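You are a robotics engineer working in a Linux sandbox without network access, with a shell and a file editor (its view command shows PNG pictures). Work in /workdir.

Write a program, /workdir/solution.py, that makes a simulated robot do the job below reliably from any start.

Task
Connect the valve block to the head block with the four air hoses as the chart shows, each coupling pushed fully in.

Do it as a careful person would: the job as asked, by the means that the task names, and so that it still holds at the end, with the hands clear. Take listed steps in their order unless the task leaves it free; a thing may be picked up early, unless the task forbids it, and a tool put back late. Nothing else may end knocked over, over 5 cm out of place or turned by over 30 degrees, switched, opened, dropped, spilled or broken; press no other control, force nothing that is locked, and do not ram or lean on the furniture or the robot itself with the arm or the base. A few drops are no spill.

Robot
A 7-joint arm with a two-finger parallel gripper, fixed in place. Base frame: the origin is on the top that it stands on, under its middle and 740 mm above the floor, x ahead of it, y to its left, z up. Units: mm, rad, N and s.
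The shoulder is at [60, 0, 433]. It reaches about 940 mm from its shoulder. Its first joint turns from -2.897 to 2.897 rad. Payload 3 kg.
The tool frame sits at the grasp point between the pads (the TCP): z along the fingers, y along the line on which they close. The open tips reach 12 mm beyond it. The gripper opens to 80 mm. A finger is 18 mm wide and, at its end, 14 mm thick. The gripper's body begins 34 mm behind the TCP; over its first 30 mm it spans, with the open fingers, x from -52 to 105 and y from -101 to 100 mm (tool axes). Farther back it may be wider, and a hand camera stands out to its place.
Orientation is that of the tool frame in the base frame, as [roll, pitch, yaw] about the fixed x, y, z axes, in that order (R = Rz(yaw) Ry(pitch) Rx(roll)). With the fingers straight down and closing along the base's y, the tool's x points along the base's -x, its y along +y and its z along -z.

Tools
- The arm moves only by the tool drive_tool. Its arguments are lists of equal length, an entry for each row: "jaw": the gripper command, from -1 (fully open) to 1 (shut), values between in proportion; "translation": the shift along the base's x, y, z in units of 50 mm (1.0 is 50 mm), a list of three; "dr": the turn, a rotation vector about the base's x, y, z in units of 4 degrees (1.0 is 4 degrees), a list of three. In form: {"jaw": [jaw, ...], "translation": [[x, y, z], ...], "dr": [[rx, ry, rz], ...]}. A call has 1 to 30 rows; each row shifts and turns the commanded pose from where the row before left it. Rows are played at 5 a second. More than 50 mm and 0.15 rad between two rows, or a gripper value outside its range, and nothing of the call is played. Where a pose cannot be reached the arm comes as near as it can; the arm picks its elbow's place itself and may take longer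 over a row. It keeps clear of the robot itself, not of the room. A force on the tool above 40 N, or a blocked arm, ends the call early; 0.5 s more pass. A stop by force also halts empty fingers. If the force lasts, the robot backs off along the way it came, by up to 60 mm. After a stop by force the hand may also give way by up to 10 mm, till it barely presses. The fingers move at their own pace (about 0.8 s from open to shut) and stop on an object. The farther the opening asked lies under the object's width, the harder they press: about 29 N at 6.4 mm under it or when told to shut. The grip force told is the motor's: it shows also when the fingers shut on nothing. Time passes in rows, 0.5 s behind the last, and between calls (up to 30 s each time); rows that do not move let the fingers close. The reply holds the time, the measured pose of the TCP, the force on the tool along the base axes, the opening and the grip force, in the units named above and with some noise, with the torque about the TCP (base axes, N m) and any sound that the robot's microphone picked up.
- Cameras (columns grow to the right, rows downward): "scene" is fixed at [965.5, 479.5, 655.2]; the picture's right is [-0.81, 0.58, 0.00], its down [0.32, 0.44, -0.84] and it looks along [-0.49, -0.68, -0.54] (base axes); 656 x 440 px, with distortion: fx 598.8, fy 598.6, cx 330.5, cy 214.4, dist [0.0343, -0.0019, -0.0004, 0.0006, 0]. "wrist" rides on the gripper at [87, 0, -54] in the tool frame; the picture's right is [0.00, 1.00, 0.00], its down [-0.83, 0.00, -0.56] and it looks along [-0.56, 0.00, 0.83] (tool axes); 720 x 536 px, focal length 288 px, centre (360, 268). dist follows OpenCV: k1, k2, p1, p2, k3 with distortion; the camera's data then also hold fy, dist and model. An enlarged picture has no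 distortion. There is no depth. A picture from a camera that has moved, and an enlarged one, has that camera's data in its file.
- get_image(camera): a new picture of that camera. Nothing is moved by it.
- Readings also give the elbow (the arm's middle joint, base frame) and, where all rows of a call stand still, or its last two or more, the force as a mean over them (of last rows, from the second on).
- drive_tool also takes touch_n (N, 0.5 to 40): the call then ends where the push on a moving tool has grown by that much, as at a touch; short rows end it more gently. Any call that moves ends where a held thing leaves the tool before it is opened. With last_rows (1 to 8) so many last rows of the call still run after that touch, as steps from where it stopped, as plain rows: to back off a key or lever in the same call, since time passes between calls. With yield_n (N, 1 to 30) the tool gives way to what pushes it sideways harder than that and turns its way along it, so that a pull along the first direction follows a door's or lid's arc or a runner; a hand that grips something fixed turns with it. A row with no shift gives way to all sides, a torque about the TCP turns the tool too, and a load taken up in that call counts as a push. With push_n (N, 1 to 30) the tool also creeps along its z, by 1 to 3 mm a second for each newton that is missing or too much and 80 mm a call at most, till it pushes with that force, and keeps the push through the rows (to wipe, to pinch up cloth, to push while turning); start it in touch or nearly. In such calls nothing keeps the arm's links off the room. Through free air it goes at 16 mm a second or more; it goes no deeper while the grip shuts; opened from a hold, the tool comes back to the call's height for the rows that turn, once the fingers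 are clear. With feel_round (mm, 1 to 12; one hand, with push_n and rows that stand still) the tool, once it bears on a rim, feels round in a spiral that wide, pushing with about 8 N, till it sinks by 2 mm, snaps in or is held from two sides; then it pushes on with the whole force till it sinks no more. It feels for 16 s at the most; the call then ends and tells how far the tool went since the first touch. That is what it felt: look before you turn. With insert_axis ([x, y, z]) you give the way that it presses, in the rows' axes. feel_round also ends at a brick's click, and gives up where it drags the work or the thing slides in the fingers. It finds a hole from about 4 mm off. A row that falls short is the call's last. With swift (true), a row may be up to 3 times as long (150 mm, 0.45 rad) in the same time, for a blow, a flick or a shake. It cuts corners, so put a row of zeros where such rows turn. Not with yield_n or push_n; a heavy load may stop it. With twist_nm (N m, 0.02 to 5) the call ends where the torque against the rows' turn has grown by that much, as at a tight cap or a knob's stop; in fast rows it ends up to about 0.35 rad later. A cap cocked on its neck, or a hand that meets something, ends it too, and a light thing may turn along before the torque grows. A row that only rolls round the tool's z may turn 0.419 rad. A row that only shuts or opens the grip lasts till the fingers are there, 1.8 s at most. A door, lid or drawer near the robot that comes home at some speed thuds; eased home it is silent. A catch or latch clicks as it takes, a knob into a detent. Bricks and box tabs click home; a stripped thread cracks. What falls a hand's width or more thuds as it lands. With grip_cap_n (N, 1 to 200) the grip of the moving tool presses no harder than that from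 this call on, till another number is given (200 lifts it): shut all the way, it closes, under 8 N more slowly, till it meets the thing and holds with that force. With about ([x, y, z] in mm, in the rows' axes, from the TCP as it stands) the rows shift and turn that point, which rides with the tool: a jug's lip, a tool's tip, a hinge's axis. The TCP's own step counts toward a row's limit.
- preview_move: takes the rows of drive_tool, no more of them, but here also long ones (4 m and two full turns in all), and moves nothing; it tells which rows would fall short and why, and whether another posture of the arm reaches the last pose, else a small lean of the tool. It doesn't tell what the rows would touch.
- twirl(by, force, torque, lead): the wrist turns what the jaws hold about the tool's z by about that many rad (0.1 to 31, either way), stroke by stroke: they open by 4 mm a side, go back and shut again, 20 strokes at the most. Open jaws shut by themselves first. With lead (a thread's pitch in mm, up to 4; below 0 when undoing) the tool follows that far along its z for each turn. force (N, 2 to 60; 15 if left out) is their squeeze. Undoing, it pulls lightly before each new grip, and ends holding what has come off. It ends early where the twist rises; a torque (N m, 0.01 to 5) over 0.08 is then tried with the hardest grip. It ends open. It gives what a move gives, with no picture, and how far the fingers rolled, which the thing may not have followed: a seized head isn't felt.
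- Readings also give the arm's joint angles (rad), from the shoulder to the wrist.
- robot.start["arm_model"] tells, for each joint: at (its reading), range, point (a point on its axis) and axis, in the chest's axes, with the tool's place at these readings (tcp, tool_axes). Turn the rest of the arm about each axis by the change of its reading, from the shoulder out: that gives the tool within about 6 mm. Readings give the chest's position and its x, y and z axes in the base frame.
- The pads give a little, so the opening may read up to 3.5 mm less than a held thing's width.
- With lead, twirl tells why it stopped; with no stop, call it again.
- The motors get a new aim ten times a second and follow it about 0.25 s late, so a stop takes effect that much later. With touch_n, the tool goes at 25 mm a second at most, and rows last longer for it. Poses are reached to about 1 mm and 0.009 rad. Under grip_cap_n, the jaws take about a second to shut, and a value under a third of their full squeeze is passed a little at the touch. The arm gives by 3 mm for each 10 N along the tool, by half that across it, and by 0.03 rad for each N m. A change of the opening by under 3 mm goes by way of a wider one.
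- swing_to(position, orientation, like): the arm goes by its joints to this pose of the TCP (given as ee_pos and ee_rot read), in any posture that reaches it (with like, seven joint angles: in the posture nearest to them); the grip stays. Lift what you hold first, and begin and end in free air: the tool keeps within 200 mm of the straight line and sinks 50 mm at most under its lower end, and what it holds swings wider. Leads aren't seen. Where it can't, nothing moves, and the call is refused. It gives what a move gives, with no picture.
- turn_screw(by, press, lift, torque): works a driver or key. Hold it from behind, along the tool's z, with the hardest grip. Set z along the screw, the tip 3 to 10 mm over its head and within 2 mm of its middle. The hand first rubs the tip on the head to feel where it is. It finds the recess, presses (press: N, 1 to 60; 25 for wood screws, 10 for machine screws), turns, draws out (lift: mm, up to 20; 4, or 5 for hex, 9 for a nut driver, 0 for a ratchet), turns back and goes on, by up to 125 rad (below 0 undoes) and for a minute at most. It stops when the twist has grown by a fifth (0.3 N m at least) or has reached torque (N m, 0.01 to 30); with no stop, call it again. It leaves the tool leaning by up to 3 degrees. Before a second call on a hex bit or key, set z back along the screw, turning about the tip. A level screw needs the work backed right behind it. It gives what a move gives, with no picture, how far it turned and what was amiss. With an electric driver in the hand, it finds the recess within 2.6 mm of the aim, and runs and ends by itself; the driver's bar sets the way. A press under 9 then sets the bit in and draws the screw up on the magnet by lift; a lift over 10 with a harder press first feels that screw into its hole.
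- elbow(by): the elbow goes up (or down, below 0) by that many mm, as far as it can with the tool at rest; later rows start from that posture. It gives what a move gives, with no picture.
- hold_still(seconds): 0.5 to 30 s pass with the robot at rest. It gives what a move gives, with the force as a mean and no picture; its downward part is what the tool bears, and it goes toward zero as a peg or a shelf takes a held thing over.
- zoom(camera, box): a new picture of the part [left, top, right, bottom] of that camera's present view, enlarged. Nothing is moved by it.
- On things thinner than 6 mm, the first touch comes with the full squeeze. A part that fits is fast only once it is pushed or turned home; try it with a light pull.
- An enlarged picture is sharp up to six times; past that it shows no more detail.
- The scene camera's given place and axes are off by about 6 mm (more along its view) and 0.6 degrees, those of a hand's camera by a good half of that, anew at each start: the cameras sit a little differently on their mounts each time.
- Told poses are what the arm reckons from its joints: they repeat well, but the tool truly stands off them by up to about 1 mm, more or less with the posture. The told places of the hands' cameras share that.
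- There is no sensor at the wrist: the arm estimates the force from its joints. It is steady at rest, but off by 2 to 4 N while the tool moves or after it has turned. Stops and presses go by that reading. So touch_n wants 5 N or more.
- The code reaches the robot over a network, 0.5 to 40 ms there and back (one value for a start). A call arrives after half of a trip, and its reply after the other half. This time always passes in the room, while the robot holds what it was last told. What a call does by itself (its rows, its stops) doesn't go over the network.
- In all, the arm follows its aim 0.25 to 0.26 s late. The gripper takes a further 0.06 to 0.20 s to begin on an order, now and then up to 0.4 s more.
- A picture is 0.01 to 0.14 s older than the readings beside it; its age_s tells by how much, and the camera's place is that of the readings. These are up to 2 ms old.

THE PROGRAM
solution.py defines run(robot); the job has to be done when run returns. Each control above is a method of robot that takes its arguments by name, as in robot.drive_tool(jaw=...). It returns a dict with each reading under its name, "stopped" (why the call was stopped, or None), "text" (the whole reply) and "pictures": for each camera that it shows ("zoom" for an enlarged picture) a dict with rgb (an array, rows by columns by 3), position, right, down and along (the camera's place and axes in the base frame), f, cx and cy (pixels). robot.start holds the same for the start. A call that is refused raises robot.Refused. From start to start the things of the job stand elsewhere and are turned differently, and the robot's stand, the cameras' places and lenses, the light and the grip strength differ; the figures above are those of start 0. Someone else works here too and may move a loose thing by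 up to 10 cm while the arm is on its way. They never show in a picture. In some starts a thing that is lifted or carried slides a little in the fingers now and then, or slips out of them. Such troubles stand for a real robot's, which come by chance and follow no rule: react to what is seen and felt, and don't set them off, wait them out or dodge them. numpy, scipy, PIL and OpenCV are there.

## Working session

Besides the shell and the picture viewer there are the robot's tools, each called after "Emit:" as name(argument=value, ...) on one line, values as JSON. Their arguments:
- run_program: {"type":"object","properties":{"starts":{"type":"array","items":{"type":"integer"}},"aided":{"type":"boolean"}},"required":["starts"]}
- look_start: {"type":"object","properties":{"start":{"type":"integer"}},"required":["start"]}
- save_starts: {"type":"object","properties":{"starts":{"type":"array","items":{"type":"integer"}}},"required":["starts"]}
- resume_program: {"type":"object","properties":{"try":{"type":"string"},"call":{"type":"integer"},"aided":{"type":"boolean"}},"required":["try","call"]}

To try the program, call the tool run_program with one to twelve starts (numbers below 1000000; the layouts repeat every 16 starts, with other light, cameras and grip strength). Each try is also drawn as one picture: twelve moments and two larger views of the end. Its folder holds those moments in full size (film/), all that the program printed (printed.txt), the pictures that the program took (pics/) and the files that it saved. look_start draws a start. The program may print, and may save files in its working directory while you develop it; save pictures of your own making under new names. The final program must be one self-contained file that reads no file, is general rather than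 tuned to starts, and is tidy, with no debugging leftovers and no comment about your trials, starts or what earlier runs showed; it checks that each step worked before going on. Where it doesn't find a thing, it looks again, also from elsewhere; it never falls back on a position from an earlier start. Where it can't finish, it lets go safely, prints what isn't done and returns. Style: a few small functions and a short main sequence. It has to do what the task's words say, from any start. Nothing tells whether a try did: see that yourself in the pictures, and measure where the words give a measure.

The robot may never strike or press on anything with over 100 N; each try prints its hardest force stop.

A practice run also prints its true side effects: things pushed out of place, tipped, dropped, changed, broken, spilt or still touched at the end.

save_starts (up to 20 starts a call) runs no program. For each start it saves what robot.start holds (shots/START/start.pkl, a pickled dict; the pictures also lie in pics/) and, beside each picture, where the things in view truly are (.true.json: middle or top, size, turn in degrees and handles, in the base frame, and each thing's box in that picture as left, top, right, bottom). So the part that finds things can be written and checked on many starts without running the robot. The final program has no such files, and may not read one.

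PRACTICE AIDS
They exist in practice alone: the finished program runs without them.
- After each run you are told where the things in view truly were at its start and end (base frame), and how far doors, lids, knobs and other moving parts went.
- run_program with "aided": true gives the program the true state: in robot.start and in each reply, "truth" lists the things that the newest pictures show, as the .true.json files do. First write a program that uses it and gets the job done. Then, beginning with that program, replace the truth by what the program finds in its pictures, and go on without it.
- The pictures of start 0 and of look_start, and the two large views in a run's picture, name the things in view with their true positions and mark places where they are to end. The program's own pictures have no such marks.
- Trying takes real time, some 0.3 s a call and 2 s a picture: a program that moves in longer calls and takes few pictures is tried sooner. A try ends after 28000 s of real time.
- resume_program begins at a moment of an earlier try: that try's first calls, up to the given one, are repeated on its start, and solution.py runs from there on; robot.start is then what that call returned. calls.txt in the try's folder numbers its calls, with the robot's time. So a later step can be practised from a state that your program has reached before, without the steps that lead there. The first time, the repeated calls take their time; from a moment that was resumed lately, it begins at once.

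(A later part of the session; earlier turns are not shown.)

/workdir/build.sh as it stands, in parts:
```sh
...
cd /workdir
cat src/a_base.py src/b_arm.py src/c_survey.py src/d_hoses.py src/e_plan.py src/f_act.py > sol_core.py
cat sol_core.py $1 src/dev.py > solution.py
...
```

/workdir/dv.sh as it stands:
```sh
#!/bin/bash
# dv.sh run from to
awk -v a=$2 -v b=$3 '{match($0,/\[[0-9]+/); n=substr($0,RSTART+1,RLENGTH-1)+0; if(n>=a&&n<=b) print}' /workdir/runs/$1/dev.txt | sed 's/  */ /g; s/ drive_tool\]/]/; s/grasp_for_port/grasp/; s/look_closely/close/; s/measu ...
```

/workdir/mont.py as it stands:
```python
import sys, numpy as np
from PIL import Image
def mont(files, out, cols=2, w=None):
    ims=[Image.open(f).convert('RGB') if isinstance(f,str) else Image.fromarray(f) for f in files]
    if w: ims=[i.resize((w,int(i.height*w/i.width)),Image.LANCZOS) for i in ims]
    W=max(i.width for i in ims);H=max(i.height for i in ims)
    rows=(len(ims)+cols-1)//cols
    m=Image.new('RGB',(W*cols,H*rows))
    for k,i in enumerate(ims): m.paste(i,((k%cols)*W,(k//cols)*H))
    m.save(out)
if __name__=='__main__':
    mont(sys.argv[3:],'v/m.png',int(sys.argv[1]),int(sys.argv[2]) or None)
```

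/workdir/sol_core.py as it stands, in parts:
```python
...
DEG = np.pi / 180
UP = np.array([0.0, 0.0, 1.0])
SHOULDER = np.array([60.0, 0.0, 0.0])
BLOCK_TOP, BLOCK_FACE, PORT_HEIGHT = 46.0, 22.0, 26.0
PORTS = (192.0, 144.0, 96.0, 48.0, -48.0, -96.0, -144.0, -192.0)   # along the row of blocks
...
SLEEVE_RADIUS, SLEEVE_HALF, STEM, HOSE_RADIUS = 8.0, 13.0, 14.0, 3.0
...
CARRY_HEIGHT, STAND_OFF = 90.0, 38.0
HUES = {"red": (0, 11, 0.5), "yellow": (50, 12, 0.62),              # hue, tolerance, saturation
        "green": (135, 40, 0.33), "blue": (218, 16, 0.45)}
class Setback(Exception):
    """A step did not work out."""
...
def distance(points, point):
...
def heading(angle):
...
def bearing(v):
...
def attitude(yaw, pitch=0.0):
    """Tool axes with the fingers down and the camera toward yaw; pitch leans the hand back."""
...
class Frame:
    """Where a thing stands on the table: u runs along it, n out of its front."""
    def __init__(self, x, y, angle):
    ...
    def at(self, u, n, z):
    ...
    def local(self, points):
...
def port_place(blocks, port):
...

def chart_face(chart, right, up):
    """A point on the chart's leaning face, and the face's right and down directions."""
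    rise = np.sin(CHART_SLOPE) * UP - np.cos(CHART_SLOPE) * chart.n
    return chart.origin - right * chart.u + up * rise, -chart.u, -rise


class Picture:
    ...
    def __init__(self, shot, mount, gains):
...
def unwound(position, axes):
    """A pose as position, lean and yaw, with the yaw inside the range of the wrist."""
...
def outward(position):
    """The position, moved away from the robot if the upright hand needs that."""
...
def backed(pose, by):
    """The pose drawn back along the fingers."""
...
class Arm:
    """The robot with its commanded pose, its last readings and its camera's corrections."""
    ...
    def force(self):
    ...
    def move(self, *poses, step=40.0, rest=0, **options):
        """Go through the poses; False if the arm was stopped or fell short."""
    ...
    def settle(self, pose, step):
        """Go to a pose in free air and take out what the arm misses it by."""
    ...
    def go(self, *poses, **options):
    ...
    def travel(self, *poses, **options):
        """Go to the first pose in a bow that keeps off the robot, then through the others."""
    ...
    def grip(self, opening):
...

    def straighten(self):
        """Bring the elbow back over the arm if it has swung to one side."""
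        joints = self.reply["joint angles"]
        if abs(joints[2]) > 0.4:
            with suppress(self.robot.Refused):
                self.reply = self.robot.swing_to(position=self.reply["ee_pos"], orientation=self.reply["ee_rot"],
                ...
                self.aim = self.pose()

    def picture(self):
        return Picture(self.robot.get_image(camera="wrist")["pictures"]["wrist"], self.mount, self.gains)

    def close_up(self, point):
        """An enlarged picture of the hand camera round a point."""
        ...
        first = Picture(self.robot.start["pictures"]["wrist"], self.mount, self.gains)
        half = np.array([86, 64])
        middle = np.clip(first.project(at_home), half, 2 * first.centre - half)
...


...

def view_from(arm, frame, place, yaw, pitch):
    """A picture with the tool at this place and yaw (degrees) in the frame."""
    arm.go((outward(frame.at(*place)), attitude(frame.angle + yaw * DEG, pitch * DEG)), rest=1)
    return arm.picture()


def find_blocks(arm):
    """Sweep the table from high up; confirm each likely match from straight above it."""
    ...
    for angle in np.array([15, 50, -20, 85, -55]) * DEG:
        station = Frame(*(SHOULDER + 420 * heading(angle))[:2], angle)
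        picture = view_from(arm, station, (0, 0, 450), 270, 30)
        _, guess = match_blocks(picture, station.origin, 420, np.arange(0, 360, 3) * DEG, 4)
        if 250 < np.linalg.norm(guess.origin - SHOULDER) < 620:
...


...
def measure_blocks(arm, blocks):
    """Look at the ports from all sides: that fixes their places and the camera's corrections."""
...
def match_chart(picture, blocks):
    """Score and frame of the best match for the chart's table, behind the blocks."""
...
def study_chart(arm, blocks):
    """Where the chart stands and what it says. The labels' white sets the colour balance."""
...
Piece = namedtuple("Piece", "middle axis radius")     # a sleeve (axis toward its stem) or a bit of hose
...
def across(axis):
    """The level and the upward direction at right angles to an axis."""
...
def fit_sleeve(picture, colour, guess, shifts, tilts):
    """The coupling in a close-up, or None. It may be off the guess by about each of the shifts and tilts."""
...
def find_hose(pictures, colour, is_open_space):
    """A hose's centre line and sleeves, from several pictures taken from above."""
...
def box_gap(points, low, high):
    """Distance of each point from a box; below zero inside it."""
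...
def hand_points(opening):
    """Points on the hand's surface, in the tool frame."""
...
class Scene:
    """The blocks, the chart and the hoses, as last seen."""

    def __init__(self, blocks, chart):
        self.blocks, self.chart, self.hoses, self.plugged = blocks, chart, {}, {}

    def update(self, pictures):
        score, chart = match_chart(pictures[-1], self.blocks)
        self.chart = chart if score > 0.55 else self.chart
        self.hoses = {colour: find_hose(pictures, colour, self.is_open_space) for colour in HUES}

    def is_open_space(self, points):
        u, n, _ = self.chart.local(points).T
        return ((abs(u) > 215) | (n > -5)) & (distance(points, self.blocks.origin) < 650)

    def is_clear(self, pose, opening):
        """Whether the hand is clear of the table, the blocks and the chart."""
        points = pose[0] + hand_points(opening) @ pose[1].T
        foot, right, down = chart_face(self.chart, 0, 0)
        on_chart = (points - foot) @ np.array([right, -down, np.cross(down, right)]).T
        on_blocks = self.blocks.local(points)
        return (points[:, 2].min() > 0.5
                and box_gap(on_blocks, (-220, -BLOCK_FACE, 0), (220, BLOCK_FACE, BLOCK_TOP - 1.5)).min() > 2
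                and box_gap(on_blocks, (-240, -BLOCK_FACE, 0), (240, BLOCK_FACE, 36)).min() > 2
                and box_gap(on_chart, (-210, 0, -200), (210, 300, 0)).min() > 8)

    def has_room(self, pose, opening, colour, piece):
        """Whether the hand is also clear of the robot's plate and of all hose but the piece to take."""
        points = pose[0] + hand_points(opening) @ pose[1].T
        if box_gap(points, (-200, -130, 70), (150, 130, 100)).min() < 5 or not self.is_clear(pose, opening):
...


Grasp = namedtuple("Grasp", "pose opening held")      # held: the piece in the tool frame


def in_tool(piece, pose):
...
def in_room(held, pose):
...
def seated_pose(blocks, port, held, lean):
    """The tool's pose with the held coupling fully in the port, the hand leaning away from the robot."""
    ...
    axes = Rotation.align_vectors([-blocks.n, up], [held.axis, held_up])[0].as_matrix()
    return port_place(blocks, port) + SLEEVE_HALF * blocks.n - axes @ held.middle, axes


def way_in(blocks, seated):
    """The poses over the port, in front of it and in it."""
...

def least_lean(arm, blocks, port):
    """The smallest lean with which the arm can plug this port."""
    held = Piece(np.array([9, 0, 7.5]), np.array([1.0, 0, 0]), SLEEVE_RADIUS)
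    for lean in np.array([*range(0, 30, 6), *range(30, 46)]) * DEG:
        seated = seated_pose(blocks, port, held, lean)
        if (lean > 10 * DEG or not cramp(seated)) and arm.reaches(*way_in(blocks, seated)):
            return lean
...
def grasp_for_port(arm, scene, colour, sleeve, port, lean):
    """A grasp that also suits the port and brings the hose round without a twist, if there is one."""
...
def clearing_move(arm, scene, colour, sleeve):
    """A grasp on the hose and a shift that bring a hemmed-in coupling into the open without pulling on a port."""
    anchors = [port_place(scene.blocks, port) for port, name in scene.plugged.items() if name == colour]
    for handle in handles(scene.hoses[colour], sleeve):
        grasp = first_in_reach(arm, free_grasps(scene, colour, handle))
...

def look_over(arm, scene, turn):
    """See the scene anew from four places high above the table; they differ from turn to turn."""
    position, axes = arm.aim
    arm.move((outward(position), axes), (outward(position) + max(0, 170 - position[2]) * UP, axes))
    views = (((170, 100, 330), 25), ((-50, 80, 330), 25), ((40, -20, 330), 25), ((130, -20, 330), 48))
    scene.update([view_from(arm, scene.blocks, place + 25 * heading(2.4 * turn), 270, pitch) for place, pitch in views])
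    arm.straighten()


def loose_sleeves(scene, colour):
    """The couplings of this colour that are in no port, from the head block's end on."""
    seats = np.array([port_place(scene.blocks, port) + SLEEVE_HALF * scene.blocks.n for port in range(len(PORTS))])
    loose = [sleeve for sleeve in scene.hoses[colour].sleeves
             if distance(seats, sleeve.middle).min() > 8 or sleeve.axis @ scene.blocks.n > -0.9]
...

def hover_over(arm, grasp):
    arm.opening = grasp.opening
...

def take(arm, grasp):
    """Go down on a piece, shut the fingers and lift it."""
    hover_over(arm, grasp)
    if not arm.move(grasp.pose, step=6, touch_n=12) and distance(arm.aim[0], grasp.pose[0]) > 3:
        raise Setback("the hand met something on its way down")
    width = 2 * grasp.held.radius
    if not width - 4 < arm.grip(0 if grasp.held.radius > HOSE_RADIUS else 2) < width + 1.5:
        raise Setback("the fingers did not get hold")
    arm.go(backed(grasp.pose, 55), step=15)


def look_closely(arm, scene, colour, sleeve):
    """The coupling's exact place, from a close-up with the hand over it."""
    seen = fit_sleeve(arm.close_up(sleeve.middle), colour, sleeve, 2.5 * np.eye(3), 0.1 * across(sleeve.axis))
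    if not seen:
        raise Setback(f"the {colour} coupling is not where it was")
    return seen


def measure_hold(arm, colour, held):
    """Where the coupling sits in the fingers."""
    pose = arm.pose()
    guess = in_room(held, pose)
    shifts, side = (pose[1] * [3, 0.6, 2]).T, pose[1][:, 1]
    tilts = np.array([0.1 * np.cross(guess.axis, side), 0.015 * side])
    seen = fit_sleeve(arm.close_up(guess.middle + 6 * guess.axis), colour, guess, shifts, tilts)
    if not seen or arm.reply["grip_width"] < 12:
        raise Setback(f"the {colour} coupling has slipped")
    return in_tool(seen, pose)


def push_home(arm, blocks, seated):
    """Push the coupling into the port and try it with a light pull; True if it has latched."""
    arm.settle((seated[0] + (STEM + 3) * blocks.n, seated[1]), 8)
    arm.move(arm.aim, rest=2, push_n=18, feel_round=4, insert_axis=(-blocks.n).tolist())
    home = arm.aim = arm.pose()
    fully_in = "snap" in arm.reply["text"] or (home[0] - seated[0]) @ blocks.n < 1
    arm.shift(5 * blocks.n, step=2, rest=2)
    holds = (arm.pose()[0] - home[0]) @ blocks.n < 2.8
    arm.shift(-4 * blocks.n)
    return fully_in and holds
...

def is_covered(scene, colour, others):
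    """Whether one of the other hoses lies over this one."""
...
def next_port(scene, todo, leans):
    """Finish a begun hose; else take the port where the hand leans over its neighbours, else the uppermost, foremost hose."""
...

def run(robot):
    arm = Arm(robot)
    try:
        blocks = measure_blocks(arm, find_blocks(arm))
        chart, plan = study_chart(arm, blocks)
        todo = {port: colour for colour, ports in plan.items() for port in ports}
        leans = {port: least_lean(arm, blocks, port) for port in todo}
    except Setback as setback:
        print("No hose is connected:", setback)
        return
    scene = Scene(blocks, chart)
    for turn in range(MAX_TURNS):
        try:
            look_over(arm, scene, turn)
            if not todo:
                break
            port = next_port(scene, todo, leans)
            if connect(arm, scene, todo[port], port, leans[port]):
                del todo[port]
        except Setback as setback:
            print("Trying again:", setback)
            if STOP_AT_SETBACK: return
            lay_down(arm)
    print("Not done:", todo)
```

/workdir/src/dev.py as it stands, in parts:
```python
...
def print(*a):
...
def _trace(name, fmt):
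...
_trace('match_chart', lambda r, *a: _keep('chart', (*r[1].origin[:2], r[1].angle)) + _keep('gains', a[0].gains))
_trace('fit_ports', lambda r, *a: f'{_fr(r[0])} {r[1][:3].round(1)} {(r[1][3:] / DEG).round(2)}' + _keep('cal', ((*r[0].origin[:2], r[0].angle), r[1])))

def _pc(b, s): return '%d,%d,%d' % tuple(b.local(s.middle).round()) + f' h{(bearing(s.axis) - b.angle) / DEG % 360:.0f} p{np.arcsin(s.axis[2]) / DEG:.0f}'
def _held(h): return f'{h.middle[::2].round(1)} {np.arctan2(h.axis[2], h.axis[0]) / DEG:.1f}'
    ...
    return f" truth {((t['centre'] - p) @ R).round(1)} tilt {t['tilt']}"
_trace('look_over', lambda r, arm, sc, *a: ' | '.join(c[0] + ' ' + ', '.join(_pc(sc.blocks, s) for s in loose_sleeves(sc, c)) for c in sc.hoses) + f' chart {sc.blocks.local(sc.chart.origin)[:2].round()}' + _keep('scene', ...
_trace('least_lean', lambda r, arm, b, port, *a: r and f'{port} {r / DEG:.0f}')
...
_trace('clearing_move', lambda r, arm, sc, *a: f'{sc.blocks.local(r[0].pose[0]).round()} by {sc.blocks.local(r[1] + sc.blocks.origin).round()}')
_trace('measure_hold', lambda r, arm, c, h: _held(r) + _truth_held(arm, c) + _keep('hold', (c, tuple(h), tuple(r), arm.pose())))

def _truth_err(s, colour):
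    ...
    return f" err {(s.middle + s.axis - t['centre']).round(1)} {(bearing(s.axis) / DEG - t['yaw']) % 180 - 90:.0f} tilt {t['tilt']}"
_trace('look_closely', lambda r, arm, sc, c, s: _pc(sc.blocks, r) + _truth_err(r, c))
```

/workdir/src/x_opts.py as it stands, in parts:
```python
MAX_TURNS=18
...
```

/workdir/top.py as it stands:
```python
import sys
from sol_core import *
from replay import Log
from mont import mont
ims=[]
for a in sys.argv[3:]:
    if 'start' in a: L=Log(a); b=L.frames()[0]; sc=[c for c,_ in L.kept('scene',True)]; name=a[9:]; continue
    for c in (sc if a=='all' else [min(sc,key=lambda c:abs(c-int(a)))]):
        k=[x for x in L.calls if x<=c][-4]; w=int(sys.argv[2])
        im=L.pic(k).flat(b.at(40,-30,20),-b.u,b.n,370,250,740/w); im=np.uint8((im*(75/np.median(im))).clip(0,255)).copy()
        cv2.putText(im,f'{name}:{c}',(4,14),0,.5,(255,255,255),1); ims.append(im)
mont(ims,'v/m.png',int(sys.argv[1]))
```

View /workdir/v/m.png

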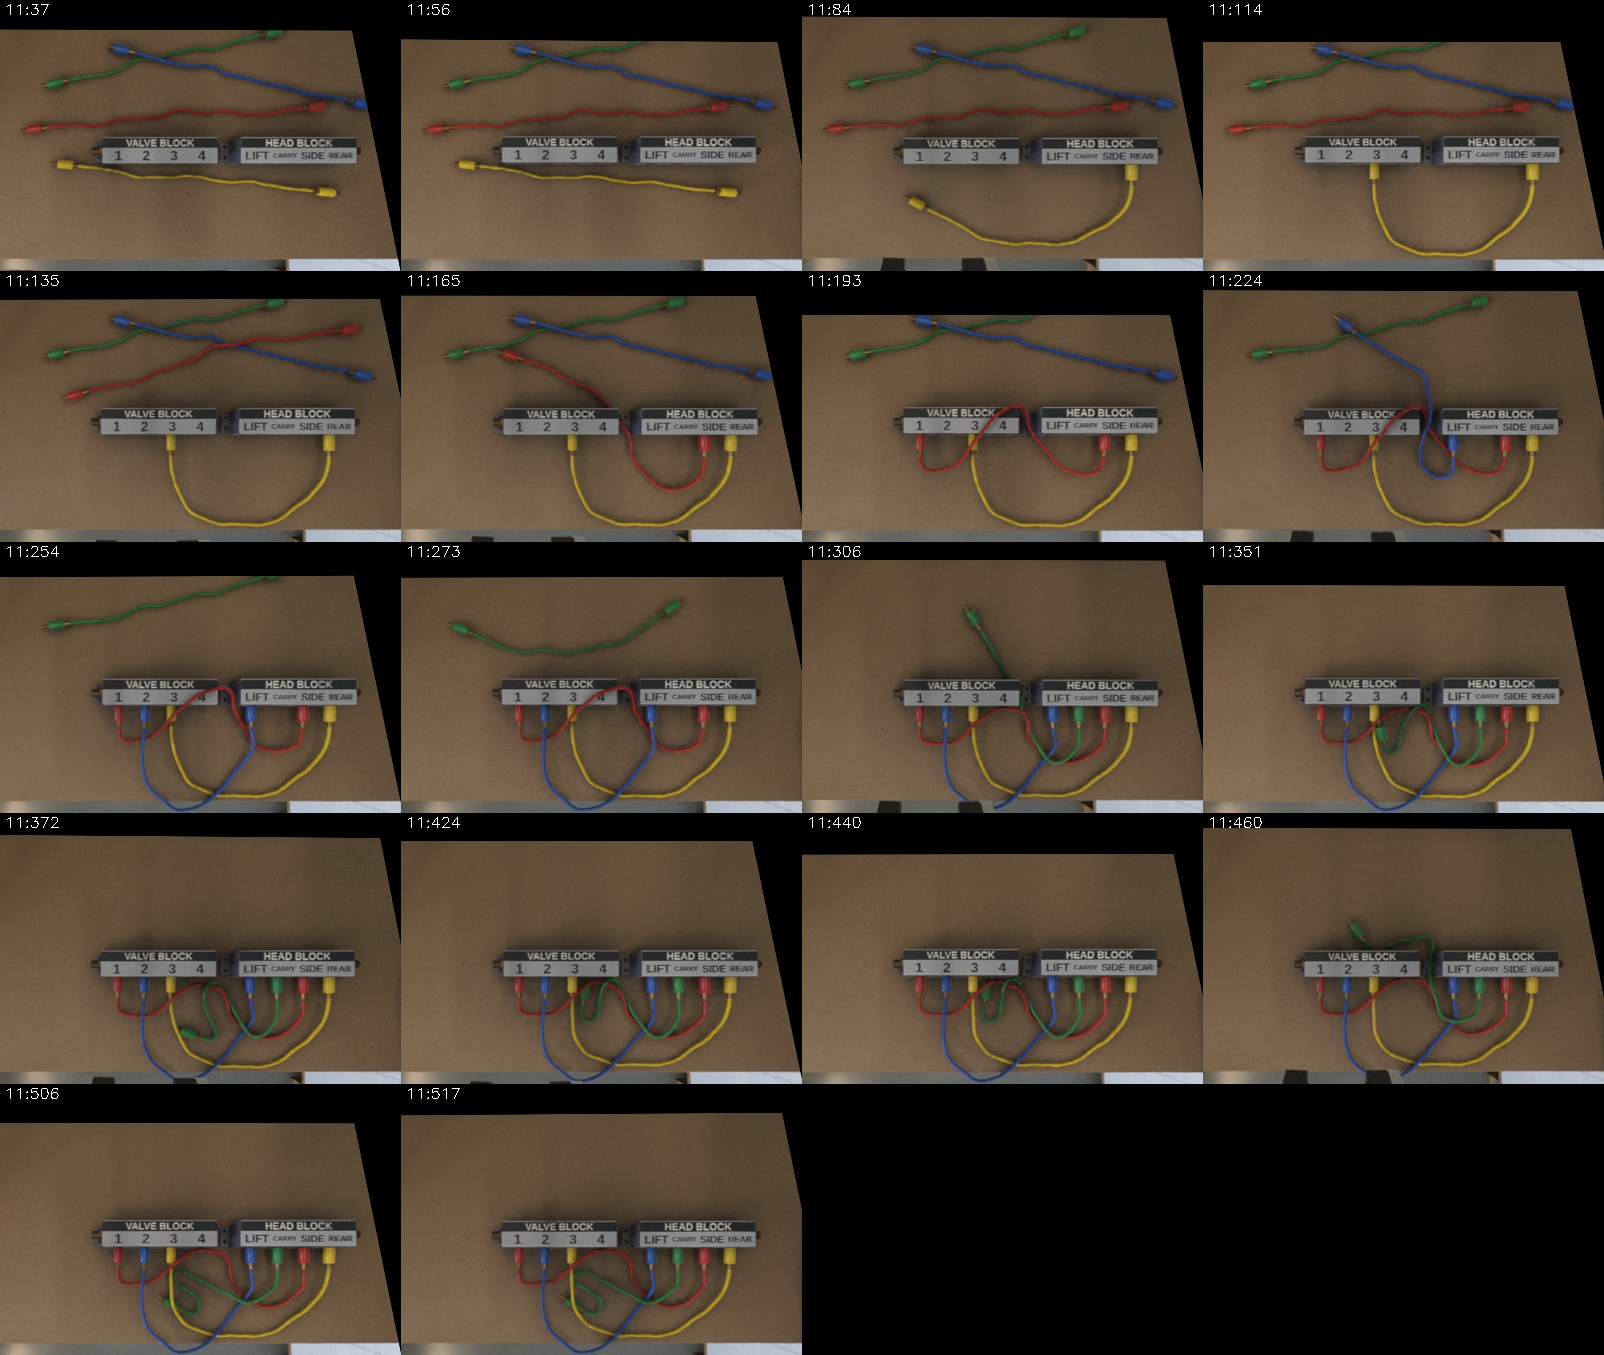

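```bash
cd /workdir && cp -r src src_012 && python3 - <<'EOF'
def sub(path, old, new):
    s=open(path).read(); assert s.count(old)==1,(path,old,s.count(old)); open(path,'w').write(s.replace(old,new))
def between(path,a,b,new):
    s=open(path).read(); i=s.index(a); j=s.index(b,i) if b else len(s); open(path,'w').write(s[:i]+new+s[j:])
A,B,D,E,F=['/workdir/src/'+n for n in('a_base.py','b_arm.py','d_hoses.py','e_plan.py','f_act.py')]
sub(A,'''def chart_face(''','''def seat(blocks, port):
    """Where the middle of a sleeve is when its coupling is fully in the port."""
    return port_place(blocks, port) + SLEEVE_HALF * blocks.n


def chart_face(''')
between(B,'    def straighten(self):','    def picture(self)','''    def untwist(self, pose):
        """If the shoulder or the wrist has rolled over, swing to this pose in the plain posture."""
        joints, outward_angle = self.reply["joint angles"], bearing(pose[0] - SHOULDER)
        if abs(joints[2]) > 0.4 or abs(joints[4]) > 1.6:
            plain = [outward_angle, 0.3, 0, 2.1, 0, 1, np.pi + outward_angle - unwound(*pose)[6]]
            with suppress(self.robot.Refused):
                self.reply = self.robot.swing_to(position=pose[0].tolist(), like=list(map(float, plain)),
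                                                 orientation=Rotation.from_matrix(pose[1]).as_euler("xyz").tolist())
                self.aim = self.pose()

''')
sub(B,'half = np.array([86, 64])','half = np.array([108, 80])')
sub('/workdir/src/c_survey.py','''def view_from(arm, frame, place, yaw, pitch):
    """A picture with the tool at this place and yaw (degrees) in the frame."""
    arm.go((outward(frame.at(*place)), attitude(frame.angle + yaw * DEG, pitch * DEG)), rest=1)
''','''def station(frame, place, yaw, pitch):
    """The tool's pose at this place, yaw and pitch (degrees) in the frame."""
    return outward(frame.at(*place)), attitude(frame.angle + yaw * DEG, pitch * DEG)


def view_from(arm, frame, place, yaw, pitch):
    arm.go(station(frame, place, yaw, pitch), rest=1)
''')
s=open('/workdir/src/c_survey.py').read()
s=s.replace("station = Frame(","sector = Frame(").replace("view_from(arm, station,","view_from(arm, sector,").replace("station.origin","sector.origin")
open('/workdir/src/c_survey.py','w').write(s)
between(E,'    def __init__(self, blocks, chart):','    def is_open_space','''    def __init__(self, blocks, chart):
        self.blocks, self.chart, self.hoses = blocks, chart, {}
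        self.plugged, self.spans = {}, dict.fromkeys(HUES, 0.0)     # colour by port, greatest span by colour

    def update(self, pictures):
        score, chart = match_chart(pictures[-1], self.blocks)
        self.chart = chart if score > 0.55 else self.chart
        self.hoses = {colour: find_hose(pictures, colour, self.is_open_space) for colour in HUES}
        for colour, hose in self.hoses.items():
            ends = np.array([sleeve.middle for sleeve in hose.sleeves])
            if len(ends) == 2:
                self.spans[colour] = max(self.spans[colour], distance(*ends))
                self.plugged = {port: name for port, name in self.plugged.items()
                                if name != colour or distance(ends, seat(self.blocks, port)).min() < 25}

    def anchors(self, colour):
        """Where this hose is plugged in."""
        return [seat(self.blocks, port) for port, name in self.plugged.items() if name == colour]

    def loose_sleeves(self, colour):
        """The couplings of this colour that are not plugged in, from the head block's end on."""
        loose = [sleeve for sleeve in self.hoses[colour].sleeves
                 if all(distance(sleeve.middle, anchor) > 25 for anchor in self.anchors(colour))]
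        return sorted(loose, key=lambda sleeve: sleeve.middle @ self.blocks.u)

''')
sub(E,"return port_place(blocks, port) + SLEEVE_HALF * blocks.n - axes @ held.middle, axes","return seat(blocks, port) - axes @ held.middle, axes")
sub(E,"""    anchors = [port_place(scene.blocks, port) for port, name in scene.plugged.items() if name == colour]
""","    anchors = scene.anchors(colour)\n")
sub(E,'''def least_lean(''','''def sweep(scene, colour, port, above):
    """The detour, if the other end is plugged in, that draws all of the hose out before the blocks."""
    side = np.sign(PORTS[port])
    for anchor in scene.anchors(colour):
        aside = side * np.sqrt(max(scene.spans[colour] - 85, 300) ** 2 - 155 ** 2)
        place = anchor + aside * scene.blocks.u + 155 * scene.blocks.n + (CARRY_HEIGHT - PORT_HEIGHT) * UP
        yield outward(place), Rotation.from_rotvec(side * 45 * DEG * UP).as_matrix() @ above[1]


def least_lean(''')
between(F,'def look_over','def hover_over','''def look_over(arm, scene, turn):
    """See the scene anew from four places high above the table; they differ from turn to turn."""
    views = [(place + 25 * heading(2.4 * turn), 270, pitch) for place, pitch in
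             (((170, 100, 330), 25), ((-50, 80, 330), 25), ((40, -20, 330), 25), ((130, -20, 330), 48))]
    position, axes = arm.aim
    arm.move((outward(position), axes), (outward(position) + max(0, 170 - position[2]) * UP, axes))
    arm.untwist(station(scene.blocks, *views[0]))
    scene.update([view_from(arm, scene.blocks, *view) for view in views])
    arm.untwist(arm.aim)
    arm.go(station(scene.blocks, (130, 0, 170), 270, 0))


''')
between(F,'def take','def is_covered','''def take(arm, grasp):
    """Go down on a piece and shut the fingers on it."""
    hover_over(arm, grasp)
    if not arm.move(grasp.pose, step=6, touch_n=12) and distance(arm.aim[0], grasp.pose[0]) > 3:
        raise Setback("the hand met something on its way down")
    width = 2 * grasp.held.radius
    if not width - 4 < arm.grip(0 if grasp.held.radius > HOSE_RADIUS else 2) < width + 1.5:
        raise Setback("the fingers did not get hold")


def look_closely(arm, colour, sleeve):
    """The coupling's exact place, from a close-up with the hand over it."""
    tilts = across(sleeve.axis) * [[0.08], [0.12]]
    seen = fit_sleeve(arm.close_up(sleeve.middle), colour, sleeve, 2.5 * np.eye(3), tilts)
    if not seen:
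        raise Setback(f"the {colour} coupling is not where it was")
    return seen


def measure_hold(arm, colour, held):
    """Where the coupling sits in the fingers."""
    pose = arm.pose()
    guess = in_room(held, pose)
    shifts, side = (pose[1] * [3, 0.6, 2]).T, pose[1][:, 1]
    tilts = np.array([0.015 * side, 0.15 * np.cross(guess.axis, side)])
    seen = fit_sleeve(arm.close_up(guess.middle + 8 * guess.axis), colour, guess, shifts, tilts)
    if not seen or arm.reply["grip_width"] < 12:
        raise Setback(f"the {colour} coupling has slipped")
    return in_tool(seen, pose)


def push_home(arm, blocks, deep_enough):
    """Push the coupling into the port and try it with a light pull; True if it has latched."""
    unloaded = arm.force()
    arm.move(arm.aim, rest=2, push_n=18, feel_round=4, insert_axis=(-blocks.n).tolist())
    home = arm.aim = arm.pose()
    fully_in = "snap" in arm.reply["text"] or (home[0] - deep_enough) @ blocks.n < 0
    for pull in (4, 2, 2):
        arm.shift(pull * blocks.n, step=2, rest=2)
        if (arm.pose()[0] - home[0]) @ blocks.n < 3.5 and (unloaded - arm.force()) @ blocks.n > 5.5:
            arm.shift(-3 * blocks.n)
            return fully_in
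    return False


def plug_in(arm, scene, colour, held, port, lean):
    """Bring the held coupling before the port, measure how it is held and push it home; True if it has latched."""
    blocks = scene.blocks
    above, front, seated = way_in(blocks, seated_pose(blocks, port, held, lean))
    arm.travel(*sweep(scene, colour, port, above), above, step=25)
    for tries_left in (3, 2, 1, 0):
        arm.go(front, step=6, rest=1, touch_n=16)
        held = measure_hold(arm, colour, held)
        _, front, seated = way_in(blocks, seated_pose(blocks, port, held, lean))
        if not tries_left or not scene.is_clear(seated, 26, -1):
            arm.go(above, step=15)
            return False
        arm.settle((seated[0] + (STEM + 3) * blocks.n, seated[1]), 8)
        if push_home(arm, blocks, seated[0] + blocks.n):
            return True


def let_go(arm):
    arm.grip(27)
    arm.move(backed(arm.aim, max(0, CARRY_HEIGHT - arm.aim[0][2])), step=20)


def lay_down(arm):
    """Lower what the fingers hold till it is borne, open them and draw back."""
    if arm.opening < 10 and arm.reply["grip_width"] > 3:
        arm.shift((16 - arm.aim[0][2]) * UP, step=6, touch_n=8)
    let_go(arm)


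def bring_into_open(arm, scene, colour, sleeve):
    grasp, shift = clearing_move(arm, scene, colour, sleeve)
    take(arm, grasp)
    arm.go(backed(grasp.pose, 55), step=15)
    arm.shift(shift, step=10, touch_n=12)
    lay_down(arm)


def press_in(arm, blocks, port, lean):
    """Push home a coupling that was left standing in its port; True if it has latched."""
    pose = seated_pose(blocks, port, REAR_HOLD, lean)
    take(arm, Grasp(pose, 27, REAR_HOLD))
    return push_home(arm, blocks, pose[0] + blocks.n)


def connect(arm, scene, colour, port, lean):
    """Plug a loose coupling into the port, or first move it to where the hand can take it."""
    loose = scene.loose_sleeves(colour)
    if not loose:
        raise Setback(f"no loose {colour} coupling is in sight")
    sleeve = loose[0]
    if distance(sleeve.middle, seat(scene.blocks, port) + 3 * scene.blocks.n) < 10:
        latched = press_in(arm, scene.blocks, port, lean)
    else:
        grasp = grasp_for_port(arm, scene, colour, sleeve, port, lean)
        if grasp:
            hover_over(arm, grasp)
            sleeve = look_closely(arm, colour, sleeve)
            grasp = grasp_for_port(arm, scene, colour, sleeve, port, lean)
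        if not grasp:
            return bring_into_open(arm, scene, colour, sleeve)
        take(arm, grasp)
        arm.go(backed(grasp.pose, 55), step=15)
        latched = plug_in(arm, scene, colour, grasp.held, port, lean)
        if not latched:
            arm.travel(backed(grasp.pose, 55), step=25)
    if not latched:
        raise Setback(f"the {colour} coupling did not latch")
    scene.plugged[port] = colour
    let_go(arm)


''')
sub(E,'''    held = Piece(np.array([9, 0, 7.5]), np.array([1.0, 0, 0]), SLEEVE_RADIUS)
''','')
sub(E,'''        seated = seated_pose(blocks, port, held, lean)
        if (lean > 10''','''        seated = seated_pose(blocks, port, REAR_HOLD, lean)
        if (lean > 10''')
sub(E,'''# held: the piece in the tool frame
''','''# held: the piece in the tool frame
REAR_HOLD = Piece(np.array([9, 0, 7.5]), np.array([1.0, 0, 0]), SLEEVE_RADIUS)
''')
between(E,'    def is_clear','    def has_room','''    def is_clear(self, pose, opening, margin=0.5):
        """Whether the hand is clear of the table, the blocks and the chart."""
        points = pose[0] + hand_points(opening) @ pose[1].T
        foot, right, down = chart_face(self.chart, 0, 0)
        on_chart = (points - foot) @ np.array([right, -down, np.cross(down, right)]).T
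        on_blocks = self.blocks.local(points)
        gaps = (points[:, 2], box_gap(on_chart, (-210, 0, -200), (210, 300, 0)) - 7.5,
                box_gap(on_blocks, (-220, -BLOCK_FACE, 0), (220, BLOCK_FACE, BLOCK_TOP - 1.5)) - 1.5,
                box_gap(on_blocks, (-240, -BLOCK_FACE, 0), (240, BLOCK_FACE, 36)) - 1.5)
        return np.min(gaps) > margin

''')
between(F,'def run(robot)',None,'''def run(robot):
    arm = Arm(robot)
    try:
        blocks = measure_blocks(arm, find_blocks(arm))
        chart, plan = study_chart(arm, blocks)
        wanted = {port: colour for colour, ports in plan.items() for port in ports}
        leans = {port: least_lean(arm, blocks, port) for port in wanted}
    except Setback as setback:
        print("No hose is connected:", setback)
        return
    scene = Scene(blocks, chart)
    for turn in range(MAX_TURNS):
        try:
            look_over(arm, scene, turn)
            todo = {port: colour for port, colour in wanted.items() if port not in scene.plugged}
            if not todo:
                print("All four hoses are connected.")
                return
            port = next_port(scene, todo, leans)
            connect(arm, scene, todo[port], port, leans[port])
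        except Setback as setback:
            print("Trying again:", setback)
            lay_down(arm)
    print("Couplings not plugged in:", *(colour for port, colour in wanted.items() if port not in scene.plugged))
''')
s=open('/workdir/src/dev.py').read()
s=s.replace("loose_sleeves(sc, c)","sc.loose_sleeves(c)").replace("_trace('look_closely', lambda r, arm, sc, c, s: _pc(sc.blocks, r) + _truth_err(r, c))","_trace('look_closely', lambda r, arm, c, s: _pc(_B[0], r) + f' q{LAST:.2f}' + _truth_err(r, c))")
s=s.replace("_trace('fit_ports', lambda r, *a: ","_B = []\n_trace('fit_ports', lambda r, *a: _B.insert(0, r[0]) or ")
s=s.replace("lambda r, arm, c, h: _held(r) +","lambda r, arm, c, h: _held(r) + f' q{LAST:.2f}' +")
s+="_trace('push_home', lambda r, *a: '' if r else 'FAILED')\n"
open('/workdir/src/dev.py','w').write(s)
EOF
printf '\nMAX_TURNS=18\n' > src/x_opts.py; ./build.sh src/x_opts.py && python3 -m pyflakes sol_core.py 2>&1 | head
```

```text
python3.13: No module named pyflakes
```

Emit:
run_program(starts=[3,4,6,8,9,13], aided=true)

```text
start 3: the program ran to its end; ended at 362 s after 287 calls; force stops 0; side effects: none; picture: runs/013_start3/film.png
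truly, at the start (base frame, mm): red hose middle [439.0, 426.0, 4.0]; red coupling middle [590.0, 647.0, 8.0], turned 150.0 degrees; red coupling middle [257.0, 230.0, 8.0], turned 132.0 degrees; blue hose middle [471.0, 328.0, 4.0]; blue coupling middle [619.0, 509.0, 8.0], turned 140.0 degrees; blue coupling middle [321.0, 149.0, 8.0], turned 140.0 degrees; yellow hose middle [328.0, 360.0, 4.0]; yellow coupling middle [525.0, 506.0, 8.0], turned 119.0 degrees; green hose middle [379.0, 273.0, 4.0]; green coupling middle [525.0, 429.0, 8.0], turned 136.0 degrees; green coupling middle [230.0, 120.0, 8.0], turned 136.0 degrees; hose chart middle [589.0, 230.0, 133.0], turned -134.0 degrees
truly, at the end (base frame, mm): red hose middle [439.0, 426.0, 4.0]; red coupling middle [590.0, 647.0, 8.0], turned 150.0 degrees; red coupling middle [257.0, 230.0, 8.0], turned 132.0 degrees; blue hose middle [471.0, 328.0, 4.0]; blue coupling middle [619.0, 509.0, 8.0], turned 140.0 degrees; blue coupling middle [321.0, 149.0, 8.0], turned 140.0 degrees; yellow hose middle [328.0, 360.0, 4.0]; yellow coupling middle [525.0, 506.0, 8.0], turned 119.0 degrees; green hose middle [379.0, 273.0, 4.0]; green coupling middle [525.0, 429.0, 8.0], turned 136.0 degrees; green coupling middle [230.0, 120.0, 8.0], turned 136.0 degrees; hose chart middle [589.0, 230.0, 133.0], turned -134.0 degrees
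[45] Trying again: there is no room to take the yellow hose
[57] Trying again: there is no room to take the yellow hose
[72] Trying again: there is no room to take the yellow hose
[84] Trying again: there is no room to take the yellow hose
[96] Trying again: there is no room to take the yellow hose
[112] Trying again: there is no room to take the yellow hose
[130] Trying again: there is no room to take the yellow hose
[145] Trying again: there is no room to take the yellow hose
[160] Trying again: there is no room to take the yellow hose
[175] Trying again: there is no room to take the yellow hose
[193] Trying again: there is no room to take the yellow hose
[205] Trying again: there is no room to take the yellow hose
[218] Trying again: there is no room to take the yellow hose
[231] Trying again: there is no room to take the yellow hose
[246] Trying again: there is no room to take the yellow hose
[258] Trying again: there is no room to take the yellow hose
[273] Trying again: there is no room to take the yellow hose
[285] Trying again: there is no room to take the yellow hose
[287] Couplings not plugged in: red red blue blue yellow yellow green green

start 4: the program ran to its end; ended at 681 s after 447 calls; force stops 0; side effects: none; picture: runs/013_start4/film.png
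truly, at the start (base frame, mm): red hose middle [510.0, -130.0, 4.0]; red coupling middle [779.0, -115.0, 8.0], turned 93.0 degrees; red coupling middle [241.0, -142.0, 8.0], turned 93.0 degrees; blue hose middle [589.0, -189.0, 4.0]; blue coupling middle [821.0, -162.0, 8.0], turned 96.0 degrees; blue coupling middle [356.0, -214.0, 8.0], turned 96.0 degrees; yellow hose middle [562.0, -86.0, 4.0]; yellow coupling middle [810.0, -78.0, 8.0], turned 92.0 degrees; yellow coupling middle [313.0, -96.0, 8.0], turned 92.0 degrees; green hose middle [459.0, -139.0, 16.0]; green coupling middle [638.0, -39.0, 56.0], turned 130.0 degrees; green coupling middle [255.0, -182.0, 8.0], turned 91.0 degrees; hose chart middle [479.0, -392.0, 133.0], turned 174.0 degrees; pack of hose clips middle [85.0, -450.0, 20.0], turned 174.0 degrees
truly, at the end (base frame, mm): red hose middle [460.0, -1.0, 13.0]; red coupling middle [615.0, -182.0, 8.0], turned 60.0 degrees; red coupling middle [336.0, -2.0, 26.0], turned -180.0 degrees; blue hose middle [589.0, -194.0, 4.0]; blue coupling middle [820.0, -163.0, 8.0], turned 100.0 degrees; blue coupling middle [356.0, -214.0, 8.0], turned 96.0 degrees; yellow hose middle [440.0, 108.0, 12.0]; yellow coupling middle [576.0, -3.0, 26.0], turned 0.0 degrees; yellow coupling middle [288.0, -2.0, 26.0], turned 180.0 degrees; green hose middle [485.0, 66.0, 21.0]; green coupling middle [528.0, -3.0, 26.0], turned -1.0 degrees; green coupling middle [383.0, -2.0, 26.0], turned -178.0 degrees; hose chart middle [479.0, -392.0, 133.0], turned 174.0 degrees
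[85] Trying again: there is no room to take the green hose
[102] Trying again: there is no room to take the green hose
[118] Trying again: there is no room to take the green hose
[135] Trying again: there is no room to take the green hose
[151] Trying again: there is no room to take the green hose
[403] Trying again: the hand met something on its way down
[424] Trying again: the hand met something on its way down
[447] Couplings not plugged in: red blue blue

start 6: the program ran to its end; ended at 709 s after 477 calls; force stops 0; side effects: none; picture: runs/013_start6/film.png
truly, at the start (base frame, mm): red hose middle [485.0, -174.0, 4.0]; red coupling middle [754.0, -171.0, 8.0], turned 90.0 degrees; red coupling middle [216.0, -174.0, 8.0], turned 90.0 degrees; blue hose middle [431.0, -254.0, 6.0]; blue coupling middle [660.0, -303.0, 8.0], turned 77.0 degrees; blue coupling middle [200.0, -216.0, 8.0], turned 83.0 degrees; yellow hose middle [581.0, -275.0, 4.0]; yellow coupling middle [830.0, -270.0, 8.0], turned 90.0 degrees; yellow coupling middle [332.0, -282.0, 8.0], turned 91.0 degrees; green hose middle [511.0, -219.0, 4.0]; green coupling middle [725.0, -225.0, 8.0], turned 88.0 degrees; green coupling middle [297.0, -210.0, 8.0], turned 88.0 degrees; hose chart middle [493.0, -418.0, 133.0], turned -179.0 degrees; pack of hose clips middle [85.0, -500.0, 20.0], turned 174.0 degrees
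truly, at the end (base frame, mm): red hose middle [519.0, 57.0, 12.0]; red coupling middle [672.0, -52.0, 25.0], turned -3.0 degrees; red coupling middle [336.0, -50.0, 26.0], turned -179.0 degrees; blue hose middle [537.0, -2.0, 37.0]; blue coupling middle [624.0, -53.0, 26.0], turned 0.0 degrees; blue coupling middle [432.0, -52.0, 26.0], turned -179.0 degrees; yellow hose middle [583.0, -162.0, 4.0]; yellow coupling middle [816.0, -167.0, 8.0], turned 69.0 degrees; green hose middle [460.0, 59.0, 17.0]; green coupling middle [528.0, -53.0, 26.0], turned 179.0 degrees; green coupling middle [384.0, -52.0, 26.0], turned 0.0 degrees; hose chart middle [493.0, -418.0, 133.0], turned -179.0 degrees
[185] Trying again: stopped in row 17: the held thing left the tool; the commanded pose is now the measured one
[210] Trying again: stopped in row 14: the held thing left the tool; the commanded pose is now the measured one
[380] Trying again: stopped in row 17: the held thing left the tool; the commanded pose is now the measured one
[404] Trying again: stopped in row 11: the held thing left the tool; the commanded pose is now the measured one
[477] Couplings not plugged in: yellow yellow

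start 8: the program ran to its end; ended at 696 s after 488 calls; force stops 0; side effects: none; picture: runs/013_start8/film.png
truly, at the start (base frame, mm): red hose middle [567.0, -1.0, 4.0]; red coupling middle [817.0, -67.0, 8.0], turned 58.0 degrees; red coupling middle [306.0, -35.0, 8.0], turned 107.0 degrees; blue hose middle [582.0, -250.0, 7.0]; blue coupling middle [815.0, -235.0, 8.0], turned 91.0 degrees; blue coupling middle [348.0, -272.0, 8.0], turned 94.0 degrees; yellow hose middle [467.0, -151.0, 4.0]; yellow coupling middle [716.0, -150.0, 8.0], turned 90.0 degrees; yellow coupling middle [218.0, -153.0, 8.0], turned 90.0 degrees; green hose middle [602.0, -255.0, 4.0]; green coupling middle [814.0, -282.0, 8.0], turned 88.0 degrees; green coupling middle [394.0, -209.0, 8.0], turned 79.0 degrees
truly, at the end (base frame, mm): red hose middle [506.0, 61.0, 11.0]; red coupling middle [672.0, -53.0, 26.0], turned 1.0 degrees; red coupling middle [336.0, -52.0, 26.0], turned 179.0 degrees; blue hose middle [534.0, -14.0, 18.0]; blue coupling middle [624.0, -53.0, 26.0], turned -1.0 degrees; blue coupling middle [432.0, -52.0, 26.0], turned 179.0 degrees; yellow hose middle [436.0, 60.0, 12.0]; yellow coupling middle [576.0, -53.0, 26.0], turned 0.0 degrees; green hose middle [458.0, 59.0, 18.0]; green coupling middle [528.0, -51.0, 26.0], turned 0.0 degrees; green coupling middle [384.0, -52.0, 26.0], turned 180.0 degrees; hose chart middle [518.0, -407.0, 133.0], turned -177.0 degrees
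[71] Trying again: stopped in row 4: the held thing left the tool; the commanded pose is now the measured one
[335] Trying again: stopped in row 16: the held thing left the tool; the commanded pose is now the measured one
[347] Trying again: no loose blue coupling is in sight
[372] Trying again: stopped in row 11: the held thing left the tool; the commanded pose is now the measured one
[396] Trying again: stopped in row 13: the held thing left the tool; the commanded pose is now the measured one
[488] Couplings not plugged in:

start 9: the program ran to its end; ended at 34 s after 45 calls; force stops 0; side effects: none; picture: runs/013_start9/film.png
truly, at the start (base frame, mm): red hose middle [425.0, 188.0, 4.0]; red coupling middle [600.0, 393.0, 8.0], turned 139.0 degrees; red coupling middle [255.0, -19.0, 8.0], turned 144.0 degrees; blue hose middle [638.0, 177.0, 4.0]; blue coupling middle [825.0, 318.0, 8.0], turned 127.0 degrees; blue coupling middle [451.0, 37.0, 8.0], turned 127.0 degrees; yellow hose middle [382.0, 349.0, 4.0]; yellow coupling middle [557.0, 526.0, 8.0], turned 135.0 degrees; yellow coupling middle [208.0, 171.0, 8.0], turned 135.0 degrees; green hose middle [381.0, 100.0, 6.0]; green coupling middle [555.0, 222.0, 8.0], turned 130.0 degrees; green coupling middle [188.0, 11.0, 8.0], turned 110.0 degrees
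truly, at the end (base frame, mm): red hose middle [425.0, 188.0, 4.0]; red coupling middle [600.0, 393.0, 8.0], turned 139.0 degrees; red coupling middle [255.0, -19.0, 8.0], turned 144.0 degrees; blue hose middle [638.0, 177.0, 4.0]; blue coupling middle [825.0, 318.0, 8.0], turned 127.0 degrees; blue coupling middle [451.0, 37.0, 8.0], turned 127.0 degrees; yellow hose middle [382.0, 349.0, 4.0]; yellow coupling middle [557.0, 526.0, 8.0], turned 135.0 degrees; yellow coupling middle [208.0, 171.0, 8.0], turned 135.0 degrees; green hose middle [381.0, 100.0, 6.0]; green coupling middle [555.0, 222.0, 8.0], turned 130.0 degrees; green coupling middle [188.0, 11.0, 8.0], turned 110.0 degrees
[45] No hose is connected: a port is out of reach

start 13: the program ran to its end; ended at 35 s after 44 calls; force stops 0; side effects: none; picture: runs/013_start13/film.png
truly, at the start (base frame, mm): red hose middle [490.0, -168.0, 4.0]; red coupling middle [758.0, -160.0, 8.0], turned 94.0 degrees; red coupling middle [223.0, -146.0, 8.0], turned 80.0 degrees; blue hose middle [355.0, -258.0, 4.0]; blue coupling middle [589.0, -265.0, 8.0], turned 88.0 degrees; blue coupling middle [121.0, -249.0, 8.0], turned 88.0 degrees; yellow hose middle [495.0, -18.0, 4.0]; yellow coupling middle [743.0, -30.0, 8.0], turned 87.0 degrees; yellow coupling middle [246.0, -6.0, 8.0], turned 87.0 degrees; green hose middle [304.0, -197.0, 4.0]; green coupling middle [517.0, -218.0, 8.0], turned 84.0 degrees; green coupling middle [91.0, -173.0, 8.0], turned 85.0 degrees; hose chart middle [423.0, -418.0, 133.0], turned -179.0 degrees
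truly, at the end (base frame, mm): red hose middle [490.0, -168.0, 4.0]; red coupling middle [758.0, -160.0, 8.0], turned 94.0 degrees; red coupling middle [223.0, -146.0, 8.0], turned 80.0 degrees; blue hose middle [355.0, -258.0, 4.0]; blue coupling middle [589.0, -265.0, 8.0], turned 88.0 degrees; blue coupling middle [121.0, -249.0, 8.0], turned 88.0 degrees; yellow hose middle [495.0, -18.0, 4.0]; yellow coupling middle [743.0, -30.0, 8.0], turned 87.0 degrees; yellow coupling middle [246.0, -6.0, 8.0], turned 87.0 degrees; green hose middle [304.0, -197.0, 4.0]; green coupling middle [517.0, -218.0, 8.0], turned 84.0 degrees; green coupling middle [91.0, -173.0, 8.0], turned 85.0 degrees; hose chart middle [423.0, -418.0, 133.0], turned -179.0 degrees
[44] No hose is connected: a port is out of reach
```

```bash
cd /workdir && ./dv.sh 013_start8 0 600 130 | grep -v "close\|went.*snap" | sed 's/; the commanded.*//; s/ chart.*//' | head -70; python3 top.py 5 330 013_start8 all
```

```text
[15] fit_ports: [481.1 -86.4] -0.03 [2. -0.4 2. ] [-0.14 0.06 -0.12]
[25] least_lean: 7 12
[38] over: r -174,51,9 h199 p2, 337,20,8 h327 p1 | y -262,-66,9 h179 p5, 237,-63,9 h1 p4 | g -86,-122,9 h167 p2, 335,-195,9 h358 p
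[38] grasp: red 6 none
[39] clearing_move: [-127. 66. 13.] by [30. 50. 0.]
[60] over: r -144,102,10 h195 p6, 370,15,8 h334 p-1 | y -260,-66,9 h179 p5, 236,-62,9 h2 p4 | g -84,-122,9 h167 p2, 335,-195,10 h3
[61] grasp: red 6 [5.3 4. ] -6.4 open 27.0
[66] grasp: red 6 [5. 5.5] 0.1 open 27.0
 [71] stopped in row 4: the held thing left the tool
[71] PRINT Trying again: stopped in row 4: the held thing left the tool
[84] over: r -149,114,8 h185 p1, 370,15,8 h332 p2 | y -263,-66,8 h180 p-2, 235,-63,9 h2 p6 | g -85,-122,8 h167 p1, 334,-195,9 h359
[85] grasp: red 6 [5. 6.] -0.6 open 27.0
[90] grasp: red 6 [5. 5.7] 0.2 open 27.0
[97] hold: [5.5 6. ] -0.2 q1.14 truth [7.7 -0.1 6.5] tilt 91
[115] over: r 283,66,9 h332 p-3 | y -264,-67,9 h181 p-4, 235,-62,10 h2 p1 | g -86,-122,9 h167 p4, 334,-194,12 h360 p5 | b -132,-18
[116] grasp: red 0 [4.8 5.4] 3.2 open 27.0
[122] grasp: red 0 [5. 5.9] -0.2 open 27.0
[130] hold: [4.7 6.2] -0.2 q1.06 truth [6.8 0. 5.9] tilt 90
[146] over: r | y -261,-66,8 h180 p1, 236,-63,9 h2 p2 | g -85,-122,9 h167 p2, 335,-195,9 h359 p2 | b -130,-185,9 h183 p2, 337,-148
[147] grasp: yellow 7 [1.9 9.5] 18.8 open 27.0
[151] grasp: yellow 7 [2.1 8.8] 20.2 open 27.0
[158] hold: [2.1 9.3] 20.1 q0.82 truth [4.3 0.2 10. ] tilt 91
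[177] over: r | y 80,-140,9 h306 p-4 | g -85,-123,8 h169 p1, 335,-195,9 h357 p-1 | b -131,-181,9 h183 p2, 336,-145,9 h3 p-2
[178] grasp: yellow 2 [10.7 5.2] 4.2 open 21.0
[183] grasp: yellow 2 [11. 5.5] -0.3 open 21.0
[191] hold: [10.4 6.1] -0.6 q1.10 truth [11.9 -0.3 6.3] tilt 90
[208] over: r | y | g -85,-123,9 h167 p3, 334,-194,12 h359 p8 | b -131,-182,8 h184 p2, 336,-145,9 h5 p2
[208] grasp: blue 4 none
[209] clearing_move: [239. -152. 13.] by [-30. 60. 0.]
[229] over: r | y | g -85,-123,9 h168 p-2, 335,-195,10 h358 p1 | b -148,-192,9 h191 p2, 294,-49,10 h26 p5
[229] grasp: blue 4 none
[230] clearing_move: [-70. -173. 16.] by [-120. 0. 0.]
[251] over: r | y | g -90,-118,9 h163 p0, 335,-195,9 h357 p0 | b -237,-203,9 h210 p-3, 203,-62,10 h9 p3
[252] grasp: blue 4 [4.6 5.4] 3.3 open 33.0
[256] grasp: blue 4 [4.6 4.7] 3.0 open 33.0
[265] hold: [6.2 6.5] 1.6 q1.17 truth [8.3 -0. 6.6] tilt 91
[282] over: r | y | g -85,-122,9 h166 p2, 336,-196,8 h355 p-1 | b 133,-165,8 h317 p0
[282] grasp: blue 1 none
[283] clearing_move: [95. -130. 13.] by [30. 50. 0.]
[304] over: r | y | g -85,-122,9 h166 p2, 335,-195,9 h357 p3 | b 119,-162,8 h315 p-2
[304] grasp: blue 1 none
[305] clearing_move: [82. -123. 13.] by [20. 50. 0.]
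[324] over: r | y | g -85,-122,9 h162 p2, 332,-194,13 h358 p9 | b 88,-159,9 h305 p2
[325] grasp: blue 1 [4.9 12.6] 28.1 open 27.0
[330] grasp: blue 1 [5.1 12.4] 27.1 open 27.0
 [335] heard: thud; stopped in row 16: the held thing left the tool
[335] PRINT Trying again: stopped in row 16: the held thing left the tool
[347] over: r | y | g -84,-124,8 h161 p1, 335,-196,8 h356 p1 | b
[347] PRINT Trying again: no loose blue coupling is in sight
[359] over: r | y | g -84,-124,9 h160 p4, 334,-195,10 h358 p4 | b 239,72,15 h17 p-16
[360] grasp: blue 1 [4. 4.3] 16.1 open 27.0
[366] grasp: blue 1 [3.5 4.7] 22.5 open 27.0
 [372] heard: thud; stopped in row 11: the held thing left the tool
[372] PRINT Trying again: stopped in row 11: the held thing left the tool
[384] over: r | y | g -84,-124,8 h159 p1, 334,-195,10 h357 p4 | b 231,118,12 h30 p-14
[385] grasp: blue 1 [4.1 4.1] 14.0 open 27.0
[390] grasp: blue 1 [3.9 4.4] 17.7 open 27.0
 [396] heard: thud; stopped in row 13: the held thing left the tool
[396] PRINT Trying again: stopped in row 13: the held thing left the tool
[408] over: r | y | g -84,-124,8 h160 p1, 335,-196,9 h356 p0 | b 258,158,12 h24 p6
[409] grasp: blue 1 [5.3 2.5] -6.0 open 27.0
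[415] grasp: blue 1 [5. 5.7] -0.0 open 27.0
[422] hold: [3.9 5.7] 0.1 q1.15 truth [5.5 -0.1 6.3] tilt 90
[438] over: r | y | g -84,-124,8 h161 p1, 335,-195,9 h357 p3 | b
[439] grasp: green 5 [5.1 5.9] -1.2 open 27.0
[443] grasp: green 5 [5. 5.6] 0.2 open 27.0
[450] hold: [5.6 6.2] 0.1 q1.14 truth [7.2 -0.1 6.3] tilt 90
[467] over: r | y | g 153,-93,14 h301 p-29 | b
[468] grasp: green 3 [2.9 5. ] 28.8 open 27.0
[472] grasp: green 3 [2.8 5.1] 30.1 open 27.0
```

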